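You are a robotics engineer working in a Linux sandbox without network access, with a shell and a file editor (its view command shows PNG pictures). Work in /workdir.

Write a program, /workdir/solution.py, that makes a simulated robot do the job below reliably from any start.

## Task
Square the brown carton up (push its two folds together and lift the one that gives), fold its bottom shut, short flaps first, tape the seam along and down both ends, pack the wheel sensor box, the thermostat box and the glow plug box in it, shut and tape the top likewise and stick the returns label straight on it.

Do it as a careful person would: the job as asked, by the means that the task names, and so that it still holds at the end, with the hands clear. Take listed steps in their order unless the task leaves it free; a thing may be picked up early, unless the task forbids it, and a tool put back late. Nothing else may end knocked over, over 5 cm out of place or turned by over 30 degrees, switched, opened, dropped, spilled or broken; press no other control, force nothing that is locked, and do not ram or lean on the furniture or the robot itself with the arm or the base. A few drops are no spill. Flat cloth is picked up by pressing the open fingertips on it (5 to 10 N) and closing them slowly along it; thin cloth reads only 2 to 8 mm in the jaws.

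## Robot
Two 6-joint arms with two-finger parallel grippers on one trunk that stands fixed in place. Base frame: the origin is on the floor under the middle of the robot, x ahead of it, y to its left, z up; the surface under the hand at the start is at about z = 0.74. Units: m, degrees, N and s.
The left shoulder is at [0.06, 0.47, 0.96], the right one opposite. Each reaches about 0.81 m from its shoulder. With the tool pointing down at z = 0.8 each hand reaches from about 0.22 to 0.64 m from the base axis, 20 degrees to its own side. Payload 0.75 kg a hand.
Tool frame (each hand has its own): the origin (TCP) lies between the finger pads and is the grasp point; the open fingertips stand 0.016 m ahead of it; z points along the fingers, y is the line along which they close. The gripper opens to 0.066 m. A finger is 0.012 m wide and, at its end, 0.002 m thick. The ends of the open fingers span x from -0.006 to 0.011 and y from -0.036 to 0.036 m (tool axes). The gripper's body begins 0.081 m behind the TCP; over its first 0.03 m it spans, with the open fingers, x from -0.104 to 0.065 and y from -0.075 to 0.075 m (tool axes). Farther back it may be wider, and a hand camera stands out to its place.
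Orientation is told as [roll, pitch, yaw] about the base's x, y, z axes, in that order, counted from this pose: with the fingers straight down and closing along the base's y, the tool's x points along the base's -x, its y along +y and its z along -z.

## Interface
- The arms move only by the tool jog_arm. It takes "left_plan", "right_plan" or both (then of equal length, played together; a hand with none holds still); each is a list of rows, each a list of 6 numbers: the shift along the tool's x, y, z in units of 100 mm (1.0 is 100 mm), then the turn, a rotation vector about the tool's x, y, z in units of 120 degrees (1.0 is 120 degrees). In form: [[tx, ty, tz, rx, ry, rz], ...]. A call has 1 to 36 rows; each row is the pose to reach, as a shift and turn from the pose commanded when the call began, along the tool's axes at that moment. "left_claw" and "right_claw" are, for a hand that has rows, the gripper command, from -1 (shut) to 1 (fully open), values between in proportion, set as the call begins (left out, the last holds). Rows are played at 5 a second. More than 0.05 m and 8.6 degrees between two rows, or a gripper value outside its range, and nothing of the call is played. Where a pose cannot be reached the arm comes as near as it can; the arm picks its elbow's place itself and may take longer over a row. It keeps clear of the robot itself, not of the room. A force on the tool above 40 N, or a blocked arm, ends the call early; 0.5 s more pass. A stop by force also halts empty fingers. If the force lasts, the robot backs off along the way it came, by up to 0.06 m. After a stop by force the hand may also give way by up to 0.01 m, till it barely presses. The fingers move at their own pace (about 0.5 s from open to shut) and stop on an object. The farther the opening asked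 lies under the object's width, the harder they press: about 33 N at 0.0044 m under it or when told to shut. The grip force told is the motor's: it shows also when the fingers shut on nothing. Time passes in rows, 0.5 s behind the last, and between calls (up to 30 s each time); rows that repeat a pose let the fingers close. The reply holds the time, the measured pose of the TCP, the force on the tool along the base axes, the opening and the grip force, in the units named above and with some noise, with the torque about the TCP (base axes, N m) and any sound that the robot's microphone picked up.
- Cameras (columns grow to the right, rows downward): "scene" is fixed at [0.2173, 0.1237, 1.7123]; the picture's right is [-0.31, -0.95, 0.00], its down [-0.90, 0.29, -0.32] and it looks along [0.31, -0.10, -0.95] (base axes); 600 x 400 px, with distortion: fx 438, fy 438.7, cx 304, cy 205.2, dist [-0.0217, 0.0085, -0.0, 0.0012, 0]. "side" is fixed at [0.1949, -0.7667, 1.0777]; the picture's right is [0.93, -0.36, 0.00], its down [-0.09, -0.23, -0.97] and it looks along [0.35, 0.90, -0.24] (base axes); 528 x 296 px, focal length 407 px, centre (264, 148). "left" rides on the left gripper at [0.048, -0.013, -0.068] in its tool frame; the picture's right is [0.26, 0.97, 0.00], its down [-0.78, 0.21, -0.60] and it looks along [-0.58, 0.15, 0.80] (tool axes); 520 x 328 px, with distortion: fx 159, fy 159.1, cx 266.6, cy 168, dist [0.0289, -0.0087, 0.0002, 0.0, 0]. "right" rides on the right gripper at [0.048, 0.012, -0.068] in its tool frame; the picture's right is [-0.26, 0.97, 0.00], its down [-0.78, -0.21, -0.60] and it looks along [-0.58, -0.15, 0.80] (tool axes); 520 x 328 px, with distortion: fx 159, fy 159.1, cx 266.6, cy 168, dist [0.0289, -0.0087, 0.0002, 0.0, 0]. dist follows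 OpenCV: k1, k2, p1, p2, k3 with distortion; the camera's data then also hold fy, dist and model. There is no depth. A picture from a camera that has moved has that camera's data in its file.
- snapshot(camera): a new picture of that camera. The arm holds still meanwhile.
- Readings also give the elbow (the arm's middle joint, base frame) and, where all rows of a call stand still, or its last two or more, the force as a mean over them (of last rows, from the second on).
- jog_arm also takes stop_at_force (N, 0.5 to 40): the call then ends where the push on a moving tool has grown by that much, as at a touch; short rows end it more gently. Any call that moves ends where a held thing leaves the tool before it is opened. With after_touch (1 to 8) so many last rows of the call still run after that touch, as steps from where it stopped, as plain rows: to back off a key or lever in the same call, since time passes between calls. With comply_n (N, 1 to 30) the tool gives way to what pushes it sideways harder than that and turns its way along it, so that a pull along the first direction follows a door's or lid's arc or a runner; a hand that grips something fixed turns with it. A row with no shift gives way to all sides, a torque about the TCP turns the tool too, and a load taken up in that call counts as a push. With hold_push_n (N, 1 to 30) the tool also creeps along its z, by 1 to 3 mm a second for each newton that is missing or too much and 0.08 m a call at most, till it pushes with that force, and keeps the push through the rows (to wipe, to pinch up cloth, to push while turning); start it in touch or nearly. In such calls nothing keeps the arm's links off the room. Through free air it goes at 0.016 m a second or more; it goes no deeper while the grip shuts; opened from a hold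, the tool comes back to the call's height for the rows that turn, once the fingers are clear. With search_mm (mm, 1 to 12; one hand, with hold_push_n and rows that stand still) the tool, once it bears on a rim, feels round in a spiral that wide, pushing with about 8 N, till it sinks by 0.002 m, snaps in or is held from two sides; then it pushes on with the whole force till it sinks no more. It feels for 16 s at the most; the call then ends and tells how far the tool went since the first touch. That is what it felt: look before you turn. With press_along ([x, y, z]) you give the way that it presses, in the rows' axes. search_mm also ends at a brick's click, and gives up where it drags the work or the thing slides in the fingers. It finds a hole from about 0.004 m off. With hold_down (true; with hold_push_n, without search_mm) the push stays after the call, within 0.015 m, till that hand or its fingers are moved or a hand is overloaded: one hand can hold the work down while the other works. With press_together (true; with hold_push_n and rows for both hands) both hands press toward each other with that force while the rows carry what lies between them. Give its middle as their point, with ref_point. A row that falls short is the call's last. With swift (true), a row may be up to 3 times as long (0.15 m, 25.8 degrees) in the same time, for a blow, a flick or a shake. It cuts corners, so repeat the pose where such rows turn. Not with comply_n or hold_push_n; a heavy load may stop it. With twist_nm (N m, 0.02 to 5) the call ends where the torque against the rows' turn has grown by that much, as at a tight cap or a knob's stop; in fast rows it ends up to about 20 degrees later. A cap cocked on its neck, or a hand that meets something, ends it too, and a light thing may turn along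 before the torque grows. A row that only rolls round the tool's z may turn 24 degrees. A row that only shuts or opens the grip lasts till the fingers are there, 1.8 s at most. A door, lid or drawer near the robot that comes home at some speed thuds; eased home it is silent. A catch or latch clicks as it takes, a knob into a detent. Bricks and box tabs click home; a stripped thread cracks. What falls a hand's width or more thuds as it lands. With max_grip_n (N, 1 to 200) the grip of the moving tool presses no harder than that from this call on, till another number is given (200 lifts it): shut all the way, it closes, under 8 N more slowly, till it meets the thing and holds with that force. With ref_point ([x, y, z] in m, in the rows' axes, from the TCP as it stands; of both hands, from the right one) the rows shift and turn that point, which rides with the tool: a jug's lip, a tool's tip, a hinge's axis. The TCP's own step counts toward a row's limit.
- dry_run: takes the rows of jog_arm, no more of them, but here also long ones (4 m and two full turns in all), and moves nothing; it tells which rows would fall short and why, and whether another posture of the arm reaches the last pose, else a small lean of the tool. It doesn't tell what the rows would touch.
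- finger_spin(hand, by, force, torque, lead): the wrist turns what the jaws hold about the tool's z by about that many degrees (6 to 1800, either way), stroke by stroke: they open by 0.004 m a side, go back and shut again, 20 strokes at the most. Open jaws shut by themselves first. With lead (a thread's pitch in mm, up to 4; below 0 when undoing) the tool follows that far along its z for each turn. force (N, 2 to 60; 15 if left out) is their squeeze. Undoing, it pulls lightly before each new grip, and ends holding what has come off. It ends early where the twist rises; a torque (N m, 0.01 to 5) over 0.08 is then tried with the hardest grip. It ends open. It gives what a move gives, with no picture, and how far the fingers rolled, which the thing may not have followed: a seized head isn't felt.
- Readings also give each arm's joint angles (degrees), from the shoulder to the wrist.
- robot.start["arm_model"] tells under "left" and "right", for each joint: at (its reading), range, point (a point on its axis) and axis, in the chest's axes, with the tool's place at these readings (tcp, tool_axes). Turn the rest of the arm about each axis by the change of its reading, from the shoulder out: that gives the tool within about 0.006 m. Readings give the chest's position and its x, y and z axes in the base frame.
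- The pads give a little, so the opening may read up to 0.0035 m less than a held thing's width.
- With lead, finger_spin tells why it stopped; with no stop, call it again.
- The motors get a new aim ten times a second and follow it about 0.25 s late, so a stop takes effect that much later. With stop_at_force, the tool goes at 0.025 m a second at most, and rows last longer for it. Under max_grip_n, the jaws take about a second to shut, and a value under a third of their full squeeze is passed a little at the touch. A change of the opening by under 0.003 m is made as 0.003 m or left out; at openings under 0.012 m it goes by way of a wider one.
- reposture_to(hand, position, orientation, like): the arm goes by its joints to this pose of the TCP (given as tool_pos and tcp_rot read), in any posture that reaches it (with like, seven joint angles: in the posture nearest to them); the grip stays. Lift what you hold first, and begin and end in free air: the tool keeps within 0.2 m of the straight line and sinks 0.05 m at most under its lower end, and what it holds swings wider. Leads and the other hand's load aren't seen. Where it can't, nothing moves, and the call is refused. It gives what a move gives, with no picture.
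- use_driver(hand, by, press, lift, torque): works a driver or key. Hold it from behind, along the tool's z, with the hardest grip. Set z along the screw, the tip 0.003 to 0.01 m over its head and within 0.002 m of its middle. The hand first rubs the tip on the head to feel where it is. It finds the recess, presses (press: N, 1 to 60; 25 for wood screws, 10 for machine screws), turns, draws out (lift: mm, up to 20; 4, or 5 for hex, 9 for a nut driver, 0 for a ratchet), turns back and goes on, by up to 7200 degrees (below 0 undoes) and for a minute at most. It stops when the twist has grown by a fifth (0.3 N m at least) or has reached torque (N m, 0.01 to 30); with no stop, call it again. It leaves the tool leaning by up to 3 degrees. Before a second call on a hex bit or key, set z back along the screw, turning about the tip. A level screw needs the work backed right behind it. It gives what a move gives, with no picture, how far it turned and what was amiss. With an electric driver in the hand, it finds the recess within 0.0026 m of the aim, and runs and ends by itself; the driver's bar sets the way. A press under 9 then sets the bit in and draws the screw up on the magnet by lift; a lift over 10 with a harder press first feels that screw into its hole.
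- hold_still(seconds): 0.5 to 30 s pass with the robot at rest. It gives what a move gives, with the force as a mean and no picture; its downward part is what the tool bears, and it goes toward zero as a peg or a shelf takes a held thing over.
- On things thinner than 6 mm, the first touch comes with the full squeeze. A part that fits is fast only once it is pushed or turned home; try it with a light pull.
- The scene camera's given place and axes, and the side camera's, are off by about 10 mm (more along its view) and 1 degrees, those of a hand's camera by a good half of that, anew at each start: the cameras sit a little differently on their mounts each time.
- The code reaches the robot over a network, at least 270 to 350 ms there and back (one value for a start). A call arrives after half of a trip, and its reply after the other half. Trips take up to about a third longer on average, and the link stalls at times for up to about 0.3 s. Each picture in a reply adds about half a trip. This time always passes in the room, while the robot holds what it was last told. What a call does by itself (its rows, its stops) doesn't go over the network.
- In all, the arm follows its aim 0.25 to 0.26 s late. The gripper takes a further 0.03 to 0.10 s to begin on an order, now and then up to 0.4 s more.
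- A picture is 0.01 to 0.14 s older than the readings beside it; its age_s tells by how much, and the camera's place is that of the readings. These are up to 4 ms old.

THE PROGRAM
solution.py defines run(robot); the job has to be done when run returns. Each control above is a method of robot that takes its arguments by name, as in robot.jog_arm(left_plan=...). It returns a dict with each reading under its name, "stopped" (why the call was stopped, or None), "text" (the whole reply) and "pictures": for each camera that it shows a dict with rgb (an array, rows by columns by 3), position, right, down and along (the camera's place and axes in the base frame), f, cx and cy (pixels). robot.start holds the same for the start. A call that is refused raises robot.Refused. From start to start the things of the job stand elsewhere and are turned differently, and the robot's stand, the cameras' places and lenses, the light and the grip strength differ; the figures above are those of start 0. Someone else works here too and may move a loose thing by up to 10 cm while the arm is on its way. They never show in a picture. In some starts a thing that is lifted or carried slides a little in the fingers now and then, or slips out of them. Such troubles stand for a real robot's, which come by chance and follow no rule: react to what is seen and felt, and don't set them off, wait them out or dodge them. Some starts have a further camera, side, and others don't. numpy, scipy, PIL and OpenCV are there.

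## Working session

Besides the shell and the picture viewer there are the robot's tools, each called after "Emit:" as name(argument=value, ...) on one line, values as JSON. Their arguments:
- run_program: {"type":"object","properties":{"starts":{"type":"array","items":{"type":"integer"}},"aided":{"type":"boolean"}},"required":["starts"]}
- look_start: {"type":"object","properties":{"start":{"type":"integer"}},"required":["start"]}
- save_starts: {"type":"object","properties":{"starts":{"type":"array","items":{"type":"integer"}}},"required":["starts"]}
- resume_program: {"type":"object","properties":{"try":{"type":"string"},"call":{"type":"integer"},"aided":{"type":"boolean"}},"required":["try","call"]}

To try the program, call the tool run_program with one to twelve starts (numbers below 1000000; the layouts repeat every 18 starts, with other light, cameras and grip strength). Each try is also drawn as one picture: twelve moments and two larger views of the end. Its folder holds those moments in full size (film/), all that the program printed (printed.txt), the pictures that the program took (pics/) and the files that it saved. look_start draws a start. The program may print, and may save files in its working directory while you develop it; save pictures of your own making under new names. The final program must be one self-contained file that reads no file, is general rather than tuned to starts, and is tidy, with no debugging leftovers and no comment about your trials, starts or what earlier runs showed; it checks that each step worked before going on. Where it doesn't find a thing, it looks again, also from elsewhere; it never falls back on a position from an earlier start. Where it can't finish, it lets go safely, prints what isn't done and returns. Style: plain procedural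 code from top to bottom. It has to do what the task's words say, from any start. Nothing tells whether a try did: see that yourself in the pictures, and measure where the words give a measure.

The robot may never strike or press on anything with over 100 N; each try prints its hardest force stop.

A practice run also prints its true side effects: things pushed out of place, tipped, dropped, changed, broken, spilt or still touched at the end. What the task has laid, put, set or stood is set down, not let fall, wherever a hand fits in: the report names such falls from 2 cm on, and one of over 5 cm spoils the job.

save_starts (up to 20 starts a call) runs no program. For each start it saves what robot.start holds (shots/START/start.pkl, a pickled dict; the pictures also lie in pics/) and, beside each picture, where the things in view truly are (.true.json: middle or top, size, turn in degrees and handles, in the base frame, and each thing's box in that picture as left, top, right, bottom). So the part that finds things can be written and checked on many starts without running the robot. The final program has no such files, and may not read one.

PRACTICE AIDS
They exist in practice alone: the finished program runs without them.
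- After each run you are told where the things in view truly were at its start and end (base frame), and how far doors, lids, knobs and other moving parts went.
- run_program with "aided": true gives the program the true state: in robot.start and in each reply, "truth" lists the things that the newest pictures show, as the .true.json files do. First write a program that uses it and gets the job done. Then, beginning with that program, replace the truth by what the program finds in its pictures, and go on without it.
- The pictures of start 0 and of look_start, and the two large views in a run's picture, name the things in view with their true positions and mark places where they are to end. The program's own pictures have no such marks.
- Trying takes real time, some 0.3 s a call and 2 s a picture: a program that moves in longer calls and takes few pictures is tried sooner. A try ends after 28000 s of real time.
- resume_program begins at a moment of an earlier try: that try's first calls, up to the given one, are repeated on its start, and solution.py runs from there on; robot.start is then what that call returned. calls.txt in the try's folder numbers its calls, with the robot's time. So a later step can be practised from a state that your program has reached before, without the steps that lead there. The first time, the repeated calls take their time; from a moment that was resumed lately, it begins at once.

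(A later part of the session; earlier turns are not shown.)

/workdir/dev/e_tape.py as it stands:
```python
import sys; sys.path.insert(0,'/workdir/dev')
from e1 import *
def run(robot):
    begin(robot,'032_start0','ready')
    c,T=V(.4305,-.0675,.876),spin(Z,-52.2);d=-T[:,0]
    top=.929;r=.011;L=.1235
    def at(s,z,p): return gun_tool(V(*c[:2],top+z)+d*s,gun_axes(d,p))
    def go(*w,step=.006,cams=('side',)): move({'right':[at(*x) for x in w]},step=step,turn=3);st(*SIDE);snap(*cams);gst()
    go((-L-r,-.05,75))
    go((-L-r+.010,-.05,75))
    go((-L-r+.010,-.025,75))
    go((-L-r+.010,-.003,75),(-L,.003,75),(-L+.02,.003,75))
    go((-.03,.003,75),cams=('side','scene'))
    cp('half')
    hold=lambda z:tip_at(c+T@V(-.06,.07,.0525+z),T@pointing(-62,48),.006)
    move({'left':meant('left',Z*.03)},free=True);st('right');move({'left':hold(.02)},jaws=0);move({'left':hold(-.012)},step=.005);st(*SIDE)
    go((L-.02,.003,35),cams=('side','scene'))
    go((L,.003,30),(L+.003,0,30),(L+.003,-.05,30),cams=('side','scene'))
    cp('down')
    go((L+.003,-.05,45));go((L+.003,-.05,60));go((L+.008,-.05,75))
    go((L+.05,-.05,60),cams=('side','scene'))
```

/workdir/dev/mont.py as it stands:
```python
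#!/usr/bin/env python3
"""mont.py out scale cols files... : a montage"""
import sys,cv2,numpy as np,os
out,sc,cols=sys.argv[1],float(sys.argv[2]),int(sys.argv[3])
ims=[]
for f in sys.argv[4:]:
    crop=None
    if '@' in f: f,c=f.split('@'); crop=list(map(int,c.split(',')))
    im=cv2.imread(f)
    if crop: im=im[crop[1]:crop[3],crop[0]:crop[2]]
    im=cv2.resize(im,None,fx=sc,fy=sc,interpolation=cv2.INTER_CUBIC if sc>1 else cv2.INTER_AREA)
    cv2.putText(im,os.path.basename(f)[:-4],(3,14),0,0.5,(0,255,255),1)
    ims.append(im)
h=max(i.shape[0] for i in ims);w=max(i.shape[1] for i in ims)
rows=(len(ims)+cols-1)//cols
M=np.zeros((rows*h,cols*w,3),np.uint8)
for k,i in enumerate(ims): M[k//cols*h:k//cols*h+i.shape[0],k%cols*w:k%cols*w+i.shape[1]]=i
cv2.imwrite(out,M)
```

Emit:
resume_program(try="032_start0", call=91, aided=true)

```text
start 0: the program ran to its end; ended at 379 s after 31 calls; force stops 0; side effects: returns gun is still touched; picture: runs/036_start0/film.png
truly, at the start (base frame, m): brown carton middle [0.48, 0.065, 0.742], turned -90.0 degrees; wheel sensor box middle [0.374, 0.247, 0.758], turned -176.0 degrees; brown carton inside top [0.435, 0.065, 0.828], turned -90.0 degrees; thermostat box middle [0.511, 0.342, 0.76], turned -53.0 degrees; glow plug box middle [0.623, 0.282, 0.754], turned 59.0 degrees; returns label middle [0.405, -0.33, 0.815], turned -90.0 degrees; brown carton back bottom flap middle [0.386, -0.105, 0.752], turned to 0.0 degrees (shut 90.0, open 0.0); brown carton right bottom flap middle [0.39, -0.14, 0.745], turned to -0.0 degrees (shut 90.0, open 0.0); brown carton front bottom flap middle [0.386, 0.065, 0.742], turned to 0.0 degrees (shut 90.0, open 0.0); brown carton back wall middle [0.48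, -0.105, 0.752], turned to 178.0 degrees (shut 90.0, open 0.0); brown carton left bottom flap middle [0.39, 0.1, 0.749], turned to 0.0 degrees (shut 90.0, open 0.0); brown carton left wall middle [0.48, 0.1, 0.749], turned to 2.0 degrees (shut 90.0, open 0.0); brown carton back top flap middle [0.574, -0.105, 0.752], turned to 0.0 degrees (shut 90.0, open 0.0); brown carton right top flap middle [0.57, -0.14, 0.745], turned to -0.0 degrees (shut 90.0, open 0.0); brown carton front top flap middle [0.574, 0.065, 0.742], turned to 0.0 degrees (shut 90.0, open 0.0); brown carton left top flap middle [0.57, 0.1, 0.749], turned to 0.0 degrees (shut 90.0, open 0.0)
truly, at the end (base frame, m): brown carton middle [0.365, -0.119, 0.876], turned -51.0 degrees; wheel sensor box middle [0.373, 0.264, 0.758], turned -176.0 degrees; brown carton inside top [0.433, -0.065, 0.921], turned -51.0 degrees; thermostat box middle [0.511, 0.342, 0.76], turned -53.0 degrees; glow plug box middle [0.623, 0.288, 0.754], turned 59.0 degrees; returns label middle [0.405, -0.33, 0.815], turned -90.0 degrees; brown carton left bottom flap middle [0.384, -0.004, 0.921], turned to 93.5 degrees (shut 90.0, open 0.0); brown carton left wall middle [0.358, 0.03, 0.876], turned to 89.3 degrees (shut 90.0, open 0.0); red tape gun middle [0.572, -0.252, 1.127], turned -65.0 degrees; brown carton front bottom flap middle [0.399, -0.092, 0.927], turned to 90.4 degrees (shut 90.0, open 0.0); brown carton back bottom flap middle [0.469, -0.039, 0.927], turned to 90.4 degrees (shut 90.0, open 0.0); brown carton left top flap middle [0.359, 0.029, 0.787], turned to 1.3 degrees (shut 90.0, open 0.0); brown carton back wall middle [0.502, -0.012, 0.876], turned to 90.7 degrees (shut 90.0, open 0.0); brown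 carton right bottom flap middle [0.483, -0.127, 0.921], turned to 93.5 degrees (shut 90.0, open 0.0); brown carton front top flap middle [0.366, -0.118, 0.783], turned to 1.5 degrees (shut 90.0, open 0.0); brown carton right wall middle [0.51, -0.161, 0.876], turned to 89.3 degrees (shut 90.0, open 0.0)
truly, parts that move: brown carton back bottom flap turns from 90 (shut) to 0 (open) degrees: 0 at the start, 0 to 90.4 on the way, 90.4 at the end; brown carton right bottom flap turns from 90 (shut) to 0 (open) degrees: -0 at the start, -0 to 93.5 on the way, 93.5 at the end; brown carton front bottom flap turns from 90 (shut) to 0 (open) degrees: 0 at the start, 0 to 90.4 on the way, 90.4 at the end; brown carton back wall turns from 90 (shut) to 0 (open) degrees: 178 at the start, 90.7 to 178 on the way, 90.7 at the end; brown carton left bottom flap turns from 90 (shut) to 0 (open) degrees: 0 at the start, 0 to 93.6 on the way, 93.5 at the end; brown carton left wall turns from 90 (shut) to 0 (open) degrees: 2 at the start, 2 to 89.3 on the way, 89.3 at the end; brown carton back top flap turns from 90 (shut) to 0 (open) degrees: 0 at the start, 0 to 0 on the way, 0 at the end; brown carton right top flap turns from 90 (shut) to 0 (open) degrees: -0 at the start, -0 to -0 on the way, -0 at the end
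92 aim (-124,-60) (-90, 95, 0) true (-150,-64,2) 95 o 0.0217 e (-0,4) M 0.06
93 aim (-124,-60) (-90, 95, 0) true (-141,-58,3) 95 o 0.0217 e (-1,2) M 0.08
== wall @93 t=306
[94] ['heard: rip, rip']
94 aim (-124,-4) (-90, 95, 5) true (-135,-1,3) 95 o 0.0217 e (-7,4) M -0.58
95 aim (-112,0) (0, 85, 15) true (-130,4,1) 81 o 0.0217 e (-3,9) M -0.28
[96] ['heard: rip']
97 aim (-30,0) (0, 80, 15) true (-56,11,1) 73 o 0.0229 e (-1,15) M -0.14
102 aim (0,0) (0, 80, 0) true (-7,18,-0) 79 o 0.0217 e (0,3) M 0.08
[103] ['heard: rip']
103 aim (0,0) (0, 80, 15) true (-6,11,-0) 79 o 0.0217 e (1,15) M 0.19
[104] ['heard: rip, rip, rip']
104 aim (124,0) (0, 78, 15) true (112,11,1) 77 o 0.0217 e (-4,15) M -0.13
== edge @104 t=336
106 aim (124,-15) (90, 30, 0) true (135,-14,-4) 31 o 0.0217 e (-1,-1) M 0.26
[107] ['heard: rip']
107 aim (124,-15) (90, 30, 6) true (135,-18,-8) 31 o 0.022 e (9,-2) M 0.99
[108] ['heard: rip']
109 aim (124,-60) (90, 30, 6) true (133,-61,-3) 31 o 0.0223 e (7,-1) M 0.83
== down @109 t=348
110 aim (124,-60) (90, 40, 3) true (135,-67,-3) 42 o 0.0223 e (2,-4) M 0.44
111 aim (124,-60) (90, 45, 3) true (133,-67,-4) 47 o 0.0223 e (3,-5) M 0.51
112 aim (124,-60) (90, 50, 3) true (136,-64,-3) 52 o 0.0223 e (5,-1) M 0.54
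113 aim (124,-60) (90, 55, 3) true (140,-60,-5) 57 o 0.0223 e (8,2) M 0.57
114 aim (124,-60) (90, 60, 3) true (145,-58,-5) 62 o 0.0223 e (11,5) M 0.74
[115] ['heard: snap']
116 aim (-224,50) (90, 80, 0) true (-196,52,-4) 84 o 0.0223 e (2,4) M 0.13
[122] C=(365,-119,876) y-51 t90 w=89 b:94/94/90/90 t:1/?/2/?
== taped @122 t=377
```

```bash
cd /workdir && python dev/mont.py v/a.png 1.6 4 $(for f in runs/036_start0/s*_side.png; do echo $f@80,40,380,260; done) $(for f in runs/036_start0/s*_scene.png; do echo $f@200,100,500,320; done | tail -3) $(ls runs/036_start0/s*_left.png)@100,0,400,220
```

```text
(no output)
```

View /workdir/v/a.png

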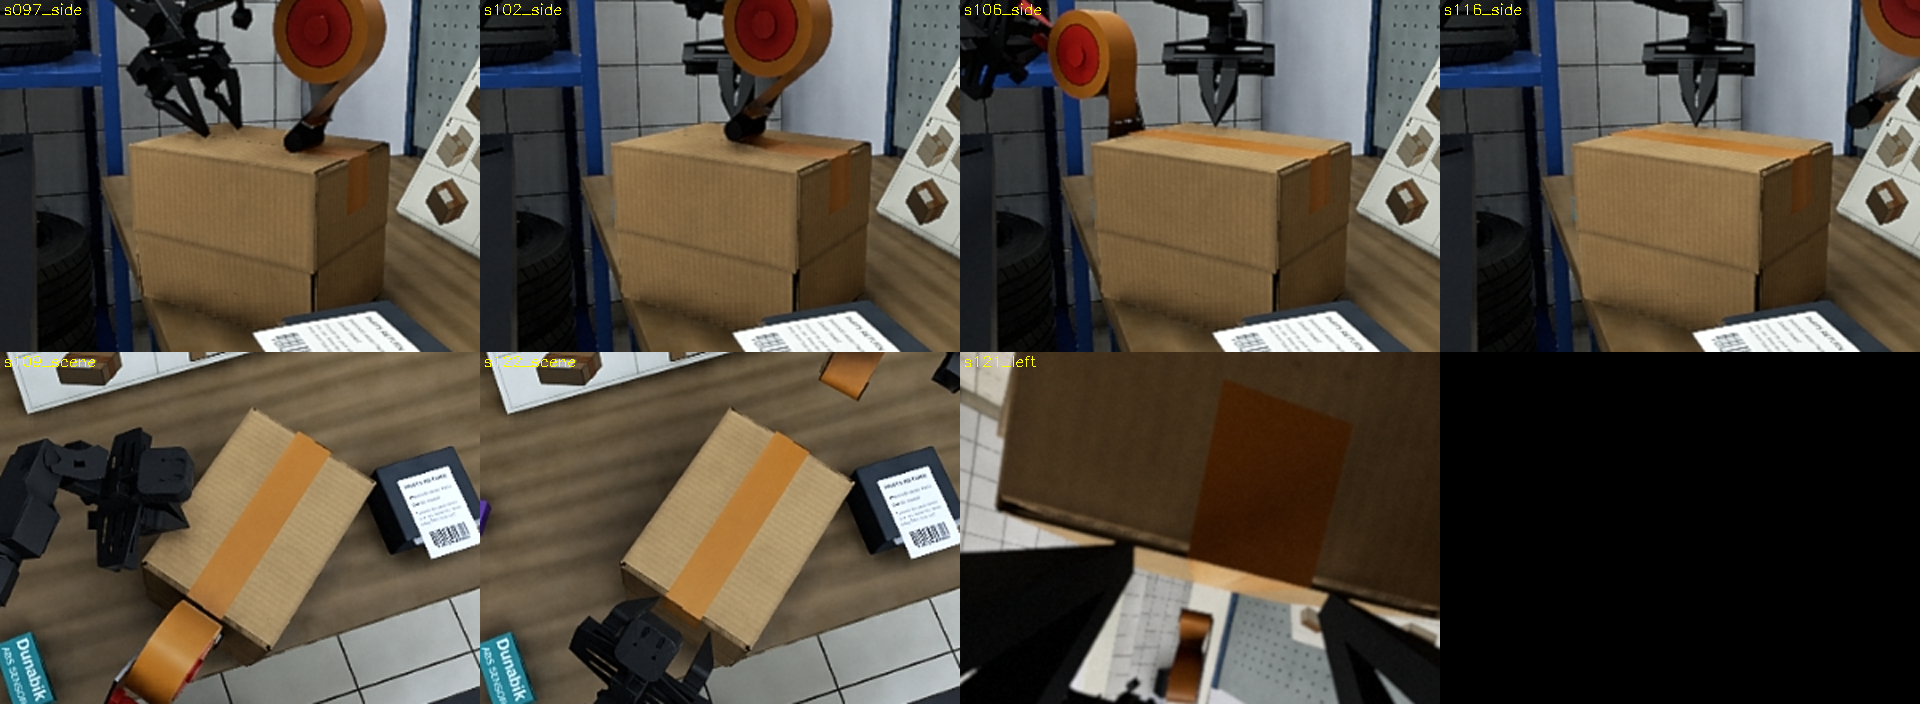

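```bash
cd /workdir && ls -la . dev src && cp solution.py dev/e_tape.py
```

```text
.:
total 40
drwxr-xr-x  9 agent agent 4096 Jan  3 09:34 .
drwxr-xr-x 22 root  root  4096 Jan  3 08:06 ..
drwxr-xr-x  3 agent agent 4096 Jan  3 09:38 dev
drwxr-xr-x  2 agent agent 4096 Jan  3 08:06 pics
drwxr-xr-x 39 agent agent 4096 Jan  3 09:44 runs
drwxr-xr-x 20 agent agent 4096 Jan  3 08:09 shots
-rw-r--r--  1 agent agent 1782 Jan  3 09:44 solution.py
drwxr-xr-x  2 agent agent 4096 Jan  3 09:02 src
drwxr-xr-x  3 agent agent 4096 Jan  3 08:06 start0
drwxr-xr-x  2 agent agent 4096 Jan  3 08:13 v

dev:
total 116
drwxr-xr-x 3 agent agent  4096 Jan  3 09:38 .
drwxr-xr-x 9 agent agent  4096 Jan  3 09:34 ..
drwxr-xr-x 2 agent agent  4096 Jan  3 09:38 __pycache__
-rw-r--r-- 1 agent agent  4525 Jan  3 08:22 camfit.py
-rw-r--r-- 1 agent agent  5685 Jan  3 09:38 e1.py
-rw-r--r-- 1 agent agent  1420 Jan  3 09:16 e_flaps.py
-rw-r--r-- 1 agent agent  2221 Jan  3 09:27 e_hold.py
-rw-r--r-- 1 agent agent  1496 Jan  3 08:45 e_pin.py
-rw-r--r-- 1 agent agent  1785 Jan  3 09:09 e_roll.py
-rw-r--r-- 1 agent agent   906 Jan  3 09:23 e_short.py
-rw-r--r-- 1 agent agent  1729 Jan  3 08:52 e_square.py
-rw-r--r-- 1 agent agent  1050 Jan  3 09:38 e_tape.py
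-rw-r--r-- 1 agent agent  2346 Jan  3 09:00 e_turn.py
-rw-r--r-- 1 agent agent  1243 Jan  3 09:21 e_yaw.py
-rw-r--r-- 1 agent agent  4307 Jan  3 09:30 h.py
-rw-r--r-- 1 agent agent   757 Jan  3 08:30 joff.py
-rw-r--r-- 1 agent agent 16155 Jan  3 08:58 lib.py
-rw-r--r-- 1 agent agent  2810 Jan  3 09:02 mock.py
-rwxr-xr-x 1 agent agent   777 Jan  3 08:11 mont.py
-rw-r--r-- 1 agent agent  1821 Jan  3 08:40 t_dry.py
-rw-r--r-- 1 agent agent   608 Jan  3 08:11 t_kin.py

src:
total 24
drwxr-xr-x 2 agent agent  4096 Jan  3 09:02 .
drwxr-xr-x 9 agent agent  4096 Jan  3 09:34 ..
-rw-r--r-- 1 agent agent 14537 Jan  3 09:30 1_arm.py
```

```bash
cd /workdir && cat src/1_arm.py
```

```text
"""Square up, tape, pack, shut and label a returns carton with two arms."""
from itertools import product
from types import SimpleNamespace

import cv2
import numpy as np
from scipy.ndimage import map_coordinates
from scipy.optimize import least_squares
from scipy.spatial.transform import Rotation

# ---------------------------------------------------------------- geometry
# Lengths are in m and angles in degrees. A pose is a pair (position, rotation matrix).

X, Y, Z = np.eye(3)
SIDE = {"left": 1, "right": -1}
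DOWN = np.diag([-1.0, 1.0, -1.0])
BENCH = 0.74
norm = np.linalg.norm


class Trouble(Exception):
    """A step did not go as planned."""


def vec(*parts):
    return np.array(parts, float)


def unit(v):
    return v / norm(v)


def sin(deg):
    return np.sin(np.radians(deg))


def cos(deg):
    return np.cos(np.radians(deg))


def heading(v):
    return np.degrees(np.arctan2(v[1], v[0]))


def wrap(deg, period=360):
    return (deg + period / 2) % period - period / 2


def spin(axis, deg=1.0):
    return Rotation.from_rotvec(np.multiply.outer(deg, axis), degrees=True).as_matrix()


def turn_between(a, b):
    """The rotation vector, in the axes of a, that turns a into b."""
    return Rotation.from_matrix(a.T @ b).as_rotvec(degrees=True)


def blend(a, b, share):
    return a[0] + (b[0] - a[0]) * share, a[1] @ spin(turn_between(a[1], b[1]), share)


def pointing(azimuth, dip, roll=0):
    """Tool axes with the fingers along an azimuth, dipped below level, and the camera under them."""
    return spin(Z, azimuth) @ spin(Y, dip - 90) @ DOWN @ spin(Z, roll)


def tip_at(point, axes, x=0.0, y=0.0):
    """The tool pose that puts the spot (x, y) of the fingertips' plane on a point."""
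    return point - axes @ vec(x, y, 0.016), axes


# ---------------------------------------------------------------- the arms

LINKS = np.array([[0, 0, 0], [0.05955, 0, 0.3], [0, 0, 0.3], [0, 0, 0], [0, 0, 0], [0, 0, 0.1997]])
LOW = vec(-175, -104, 2, -175, -105, -175)
HIGH = vec(175, 70, 160, 175, 126, 175)
# Balls (x, y, z, radius) in tool axes that cover the hand's body and one shut finger.
BODY = np.array([[-0.08, 0, -0.112, 0.033], [-0.045, 0, -0.12, 0.028], [0.048, 0, -0.08, 0.026],
                 [0, 0.033, -0.108, 0.03], [0, -0.033, -0.108, 0.03], [0, 0, -0.148, 0.042],
                 [0, 0, -0.197, 0.036]])
FINGER = np.array([[0, 0.002, 0.01, 0.005], [0.003, 0.005, -0.01, 0.009],
                   [0.008, 0.01, -0.035, 0.015], [0.008, 0.019, -0.066, 0.025]])

arm = {hand: SimpleNamespace(
    q=None,                  # the joint readings that the last move was meant to give
    aim=None,                # the commanded pose
    lag=np.zeros(6),         # on which side of its friction each joint rests, -1 to 1
    fix=np.zeros(12),        # offsets of the joints, and shift (mm) and turn of the camera
    weight=0.0,              # of what is held, N
    held=np.zeros((0, 4)),   # balls that cover what is held, the first at its middle
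) for hand in SIDE}
link = SimpleNamespace(robot=None, now={})
# What the arms keep clear of: (middle, axes, half sizes) by name.
obstacles = {"bench": (vec(0.7, 0, BENCH - 0.1), np.eye(3), vec(0.53, 1, 0.1)),
             "trunk": (vec(0, 0, 0.5), np.eye(3), vec(0.178, 0.7, 0.338))}


def call(control, **arguments):
    reply = getattr(link.robot, control)(**arguments)
    link.now.update(reply)
    return reply


def shoulder(hand):
    return vec(0.06, 0.47 * SIDE[hand], 0.96)


def chain(hand, q):
    """The joints' points and the TCP, the joints' axes, and the tool's axes, for one or many postures."""
    roll = -SIDE[hand] * Z
    points, axes, frame = [shoulder(hand) + 0 * q[..., :3]], [], np.eye(3)
    for i, axis in enumerate((roll, Y, Y, roll, Y, roll)):
        frame = frame @ spin(axis, q[..., i])
        axes.append(frame @ axis)
        points.append(points[-1] + frame @ LINKS[i])
    return points, axes, frame


def tool(hand, q):
    points, _, frame = chain(hand, q)
    return points[-1], frame


def postures(hand, pose):
    """The two postures that give a tool pose, or none."""
    wrist = pose[0] - pose[1] @ LINKS[5] - shoulder(hand)
    span, upper, fore = norm(wrist), norm(LINKS[1]), norm(LINKS[2])
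    if span >= upper + fore:
        return []
    crook = np.degrees(np.arctan2(LINKS[1, 0], LINKS[1, 2]))
    elbow = np.degrees(np.arccos((span**2 - upper**2 - fore**2) / (2 * upper * fore))) + crook
    lean = np.degrees(np.arccos(wrist[2] / span)
                      - np.arccos((span**2 + upper**2 - fore**2) / (2 * upper * span))) - crook
    m = (spin(Z, heading(wrist)) @ spin(Y, lean + elbow)).T @ pose[1]
    a, b, c = heading(m[:, 2]), np.degrees(np.arccos(min(m[2, 2], 1))), heading(m[2] * [-1, 1, 0])
    s = -SIDE[hand]
    return [vec(s * heading(wrist), lean, elbow, s * wrap(a + k), b * cos(k), s * wrap(c + k)) for k in (0, 180)]


def posture_near(hand, pose, q):
    found = [q + wrap(other - q) for other in postures(hand, pose)]
    if not found:
        raise Trouble(f"a pose is out of the {hand} hand's reach")
    return min(found, key=lambda other: abs(other - q).sum())


def read_pose(hand):
    angles = link.now[hand + "_tcp_rot"]
    return vec(*link.now[hand + "_tool_pos"]), Rotation.from_euler("xyz", angles, degrees=True).as_matrix() @ DOWN


def read_joints(hand):
    """The joint readings, refined by the finer reading of the tool's pose."""
    coarse = np.delete(link.now[hand + "_joint angles"], 2)
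    return posture_near(hand, read_pose(hand), coarse) if postures(hand, read_pose(hand)) else coarse


def opening(hand):
    return link.now[hand + "_opening"]


def actual(hand):
    """Where the tool is."""
    return tool(hand, read_joints(hand) + arm[hand].fix[:6])


def meant_joints(hand):
    return arm[hand].q + arm[hand].fix[:6]


def meant(hand, shift=0):
    """Where the tool was last sent, or a pose shifted from there."""
    position, axes = tool(hand, meant_joints(hand))
    return position + shift, axes


def aim_for(hand, q, lag):
    """The pose to command so that the soft joints, with their sag and friction, come to read q."""
    points, axes, frame = chain(hand, q)
    weights = [(1, 7.8, (points[1] + points[2]) / 2), (2, 7.8, (points[2] + points[3]) / 2),
               (4, 9.8, points[4] + frame[:, 2] * 0.08)]
    weights += [(5, arm[hand].weight, points[6] + frame @ ball[:3]) for ball in arm[hand].held[:1]]
    torque = vec(*[sum(weight * np.cross(axes[j], middle - points[j])[2]
                       for last, weight, middle in weights if j <= last) for j in range(6)])
    sag = torque * vec(0, 0.18, 0.08, 0.5, 0.35, 0.5)
    friction = vec(0.19, 0.54, 0.14, 0.2, 0.25, 0.2) + abs(torque) * vec(0, 0.075, 0.075, 0.1, 0.15, 0)
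    return tool(hand, q + sag + lag * friction)


def settle(hand):
    """Take the readings of a hand that hangs free as the start of its next move."""
    arm[hand].q = read_joints(hand)
    arm[hand].aim = aim_for(hand, arm[hand].q, arm[hand].lag)


def follow(paths, **options):
    """Play lists of postures, one for each hand, as rows."""
    rows = {hand: [(arm[hand].q, arm[hand].lag, arm[hand].aim)] for hand in paths}
    for step in zip(*paths.values()):
        ends, parts = {}, 1
        for hand, q in zip(paths, step):
            q = q - arm[hand].fix[:6]
            before, lag, aim = rows[hand][-1]
            lag = np.clip(lag + (q - before) / 0.08, -1, 1)
            end = aim_for(hand, q, lag)
            ends[hand] = q, lag, aim, end
            parts = max(parts, 1 + int(max(norm(end[0] - aim[0]) / 0.049, norm(turn_between(aim[1], end[1])) / 8.5)))
        for hand, (q, lag, aim, end) in ends.items():
            rows[hand] += [(q, lag, blend(aim, end, (k + 1) / parts)) for k in range(parts)]
    for first in range(1, max(map(len, rows.values())), 36):
        for hand in paths:
            origin, frame = arm[hand].aim
            batch = rows[hand][first:first + 36]
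            options[hand + "_plan"] = [np.r_[(position - origin) @ frame * 10, turn_between(frame, axes) / 120].tolist()
                                       for _, _, (position, axes) in batch]
        reply = call("jog_arm", **options)
        if reply["stopped"] or "out of reach" in reply["text"]:
            for hand in paths:
                settle(hand)
            raise Trouble(reply["stopped"] or "a move fell short")
        for hand in paths:
            arm[hand].q, arm[hand].lag, arm[hand].aim = rows[hand][first:first + 36][-1]


def claw(width):
    return float(np.clip(width / 0.033 - 1, -1, 1))


def move(ways, step=0.02, turn=6, pause=0, free=False, jaws=None, **options):
    """Take one hand or both along straight lines through a pose or a list of poses.

    With free, the hands are known to end in free air. jaws is the opening to set.
    """
    paths = {hand: [meant_joints(hand)] for hand in ways}
    for stage in zip(*[way if isinstance(way, list) else [way] for way in ways.values()]):
        legs = {hand: (tool(hand, paths[hand][-1]), pose) for hand, pose in zip(ways, stage)}
        count = 1 + int(max(max(norm(b[0] - a[0]) / step, norm(turn_between(a[1], b[1])) / turn)
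                            for a, b in legs.values()))
        for (hand, (a, b)), k in product(legs.items(), range(count)):
            paths[hand].append(posture_near(hand, blend(a, b, (k + 1) / count), paths[hand][-1]))
    if jaws is not None:
        options.update({hand + "_claw": claw(jaws) for hand in ways})
    follow({hand: path[1:] + path[-1:] * pause for hand, path in paths.items()}, **options)
    if free:
        for hand in ways:
            settle(hand)


def balls(hand, q, jaws=None):
    """Middles and radii of balls that cover the forearm, the hand and its load, for many postures."""
    finger = FINGER + vec(0, (opening(hand) if jaws is None else jaws) / 2, 0, 0)
    local = np.vstack([BODY, finger, finger * [1, -1, 1, 1], arm[hand].held])
    points, _, frames = chain(hand, q)
    forearm = np.stack([points[3] + (points[2] - points[3]) * k / 6 for k in range(1, 7)], axis=1)
    middles = points[6][:, None] + np.einsum("nij,kj->nki", frames, local[:, :3])
    return np.concatenate([middles, forearm], axis=1), np.r_[local[:, 3], [0.032] * 6]


def gaps(hand, q, jaws=None, ignore=()):
    """For many postures, the gap to each obstacle and to the other arm."""
    middles, radii = balls(hand, q, jaws)
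    found = []
    for name, (middle, axes, half) in obstacles.items():
        if name not in ignore:
            beyond = abs((middles - middle) @ axes) - half
            found.append(norm(np.maximum(beyond, 0), axis=2) + np.minimum(beyond.max(axis=2), 0))
    found.append(norm(middles - shoulder(hand) + Z * 0.04, axis=2) - 0.11)
    for other in SIDE:
        if other != hand and other not in ignore:
            theirs, sizes = balls(other, meant_joints(other)[None])
            found.append((norm(middles[:, :, None] - theirs, axis=3) - sizes).min(axis=2) - 0.012)
    return (np.array(found) - radii).min(axis=2).T


def best_posture(hand, poses, jaws=None, ignore=()):
    """The posture from which a hand best gets through some poses, and the room it has (below 0: none)."""
    best = (None, -np.inf)
    dense = [blend(a, b, k / 4) for a, b in zip(poses, poses[1:]) for k in range(1, 5)]
    if not all(postures(hand, pose) for pose in dense):
        return best
    for start in postures(hand, poses[0]):
        path = [start]
        for pose in dense:
            path.append(posture_near(hand, pose, path[-1]))
        path = np.array(path)
        travel_left = min((path - LOW).min() - 6, (HIGH - path).min() - 6, path[:, 2].min() - 18,
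                          (path[:, 4] * np.sign(start[4])).min() - 10)
        room = min(travel_left / 1000, gaps(hand, path, jaws, ignore).min())
        if travel_left > 0 and room > best[1]:
            best = start, room
    return best


def between_postures(a, b, step):
    return np.linspace(a, b, 2 + int(norm((b - a) * vec(1.5, 1.5, 1.2, 0.8, 1, 0.8)) / step))[1:]


def route(hand, start, end):
    """Postures through which an arm gets from start to end clear of everything."""
    least = np.minimum(0.02, gaps(hand, np.array([start, end])).min(axis=0) - 0.002)

    def clear(a, b):
        return (gaps(hand, between_postures(a, b, 2.5)) > least).all()

    if clear(start, end):
        return [end]
    dice = np.random.default_rng(0)
    for spread in (0.5, 1, 2):
        vias = start + dice.uniform(-0.3, 1.3, (100, 1)).clip(0, 1) * (end - start)
        vias += spread * dice.normal([0, -15, -5, 0, 0, 0], [15, 15, 15, 15, 15, 15], (100, 6))
        vias = vias.clip(LOW + 8, HIGH - 8)
        vias = [via for via in vias if via[2] > 25 and max(via[4] * np.sign([start[4], end[4]])) > 12]
        pairs = product([via for via in vias if clear(start, via)], [via for via in vias if clear(via, end)])
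        for a, b in sorted(pairs, key=lambda pair: norm(np.diff([start, *pair, end], axis=0), axis=1).sum())[:200]:
            if clear(a, b):
                return [a, end] if a is b else [a, b, end]
    raise Trouble(f"the {hand} arm finds no clear way")


def reposture(hand, q):
    q = q - arm[hand].fix[:6]
    arm[hand].lag = np.sign(q - arm[hand].q)
    position, axes = aim_for(hand, q, arm[hand].lag)
    reply = call("reposture_to", hand=hand, position=position.tolist(), like=np.insert(q, 2, 0).tolist(),
                 orientation=Rotation.from_matrix(axes @ DOWN).as_euler("xyz", degrees=True).tolist())
    settle(hand)
    if reply["stopped"]:
        raise Trouble(reply["stopped"])


def travel(hand, end, step=9):
    """Bring an arm through free air to a posture."""
    if end is None:
        raise Trouble(f"a pose is out of the {hand} hand's reach")
    for via in route(hand, meant_joints(hand), end):
        if via[4] * arm[hand].q[4] < 0:
            reposture(hand, via)
        else:
            follow({hand: between_postures(meant_joints(hand), via, step)})
    settle(hand)


def begin_way(hand, poses, jaws=None, ignore=("carton", "bench")):
    """Bring a hand to the first of some poses, in a posture that serves for them all."""
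    if jaws is not None and abs(jaws - opening(hand)) > 0.003:
        move({hand: meant(hand)}, jaws=jaws, pause=2)
    travel(hand, best_posture(hand, poses, ignore=ignore + tuple(SIDE))[0])


def rest(hand):
    """Park a hand beside its shoulder, out of the scene camera's view of the bench."""
    begin_way(hand, [(vec(0.2, 0.68 * SIDE[hand], 1.0), pointing(56 * SIDE[hand], 85))])
```

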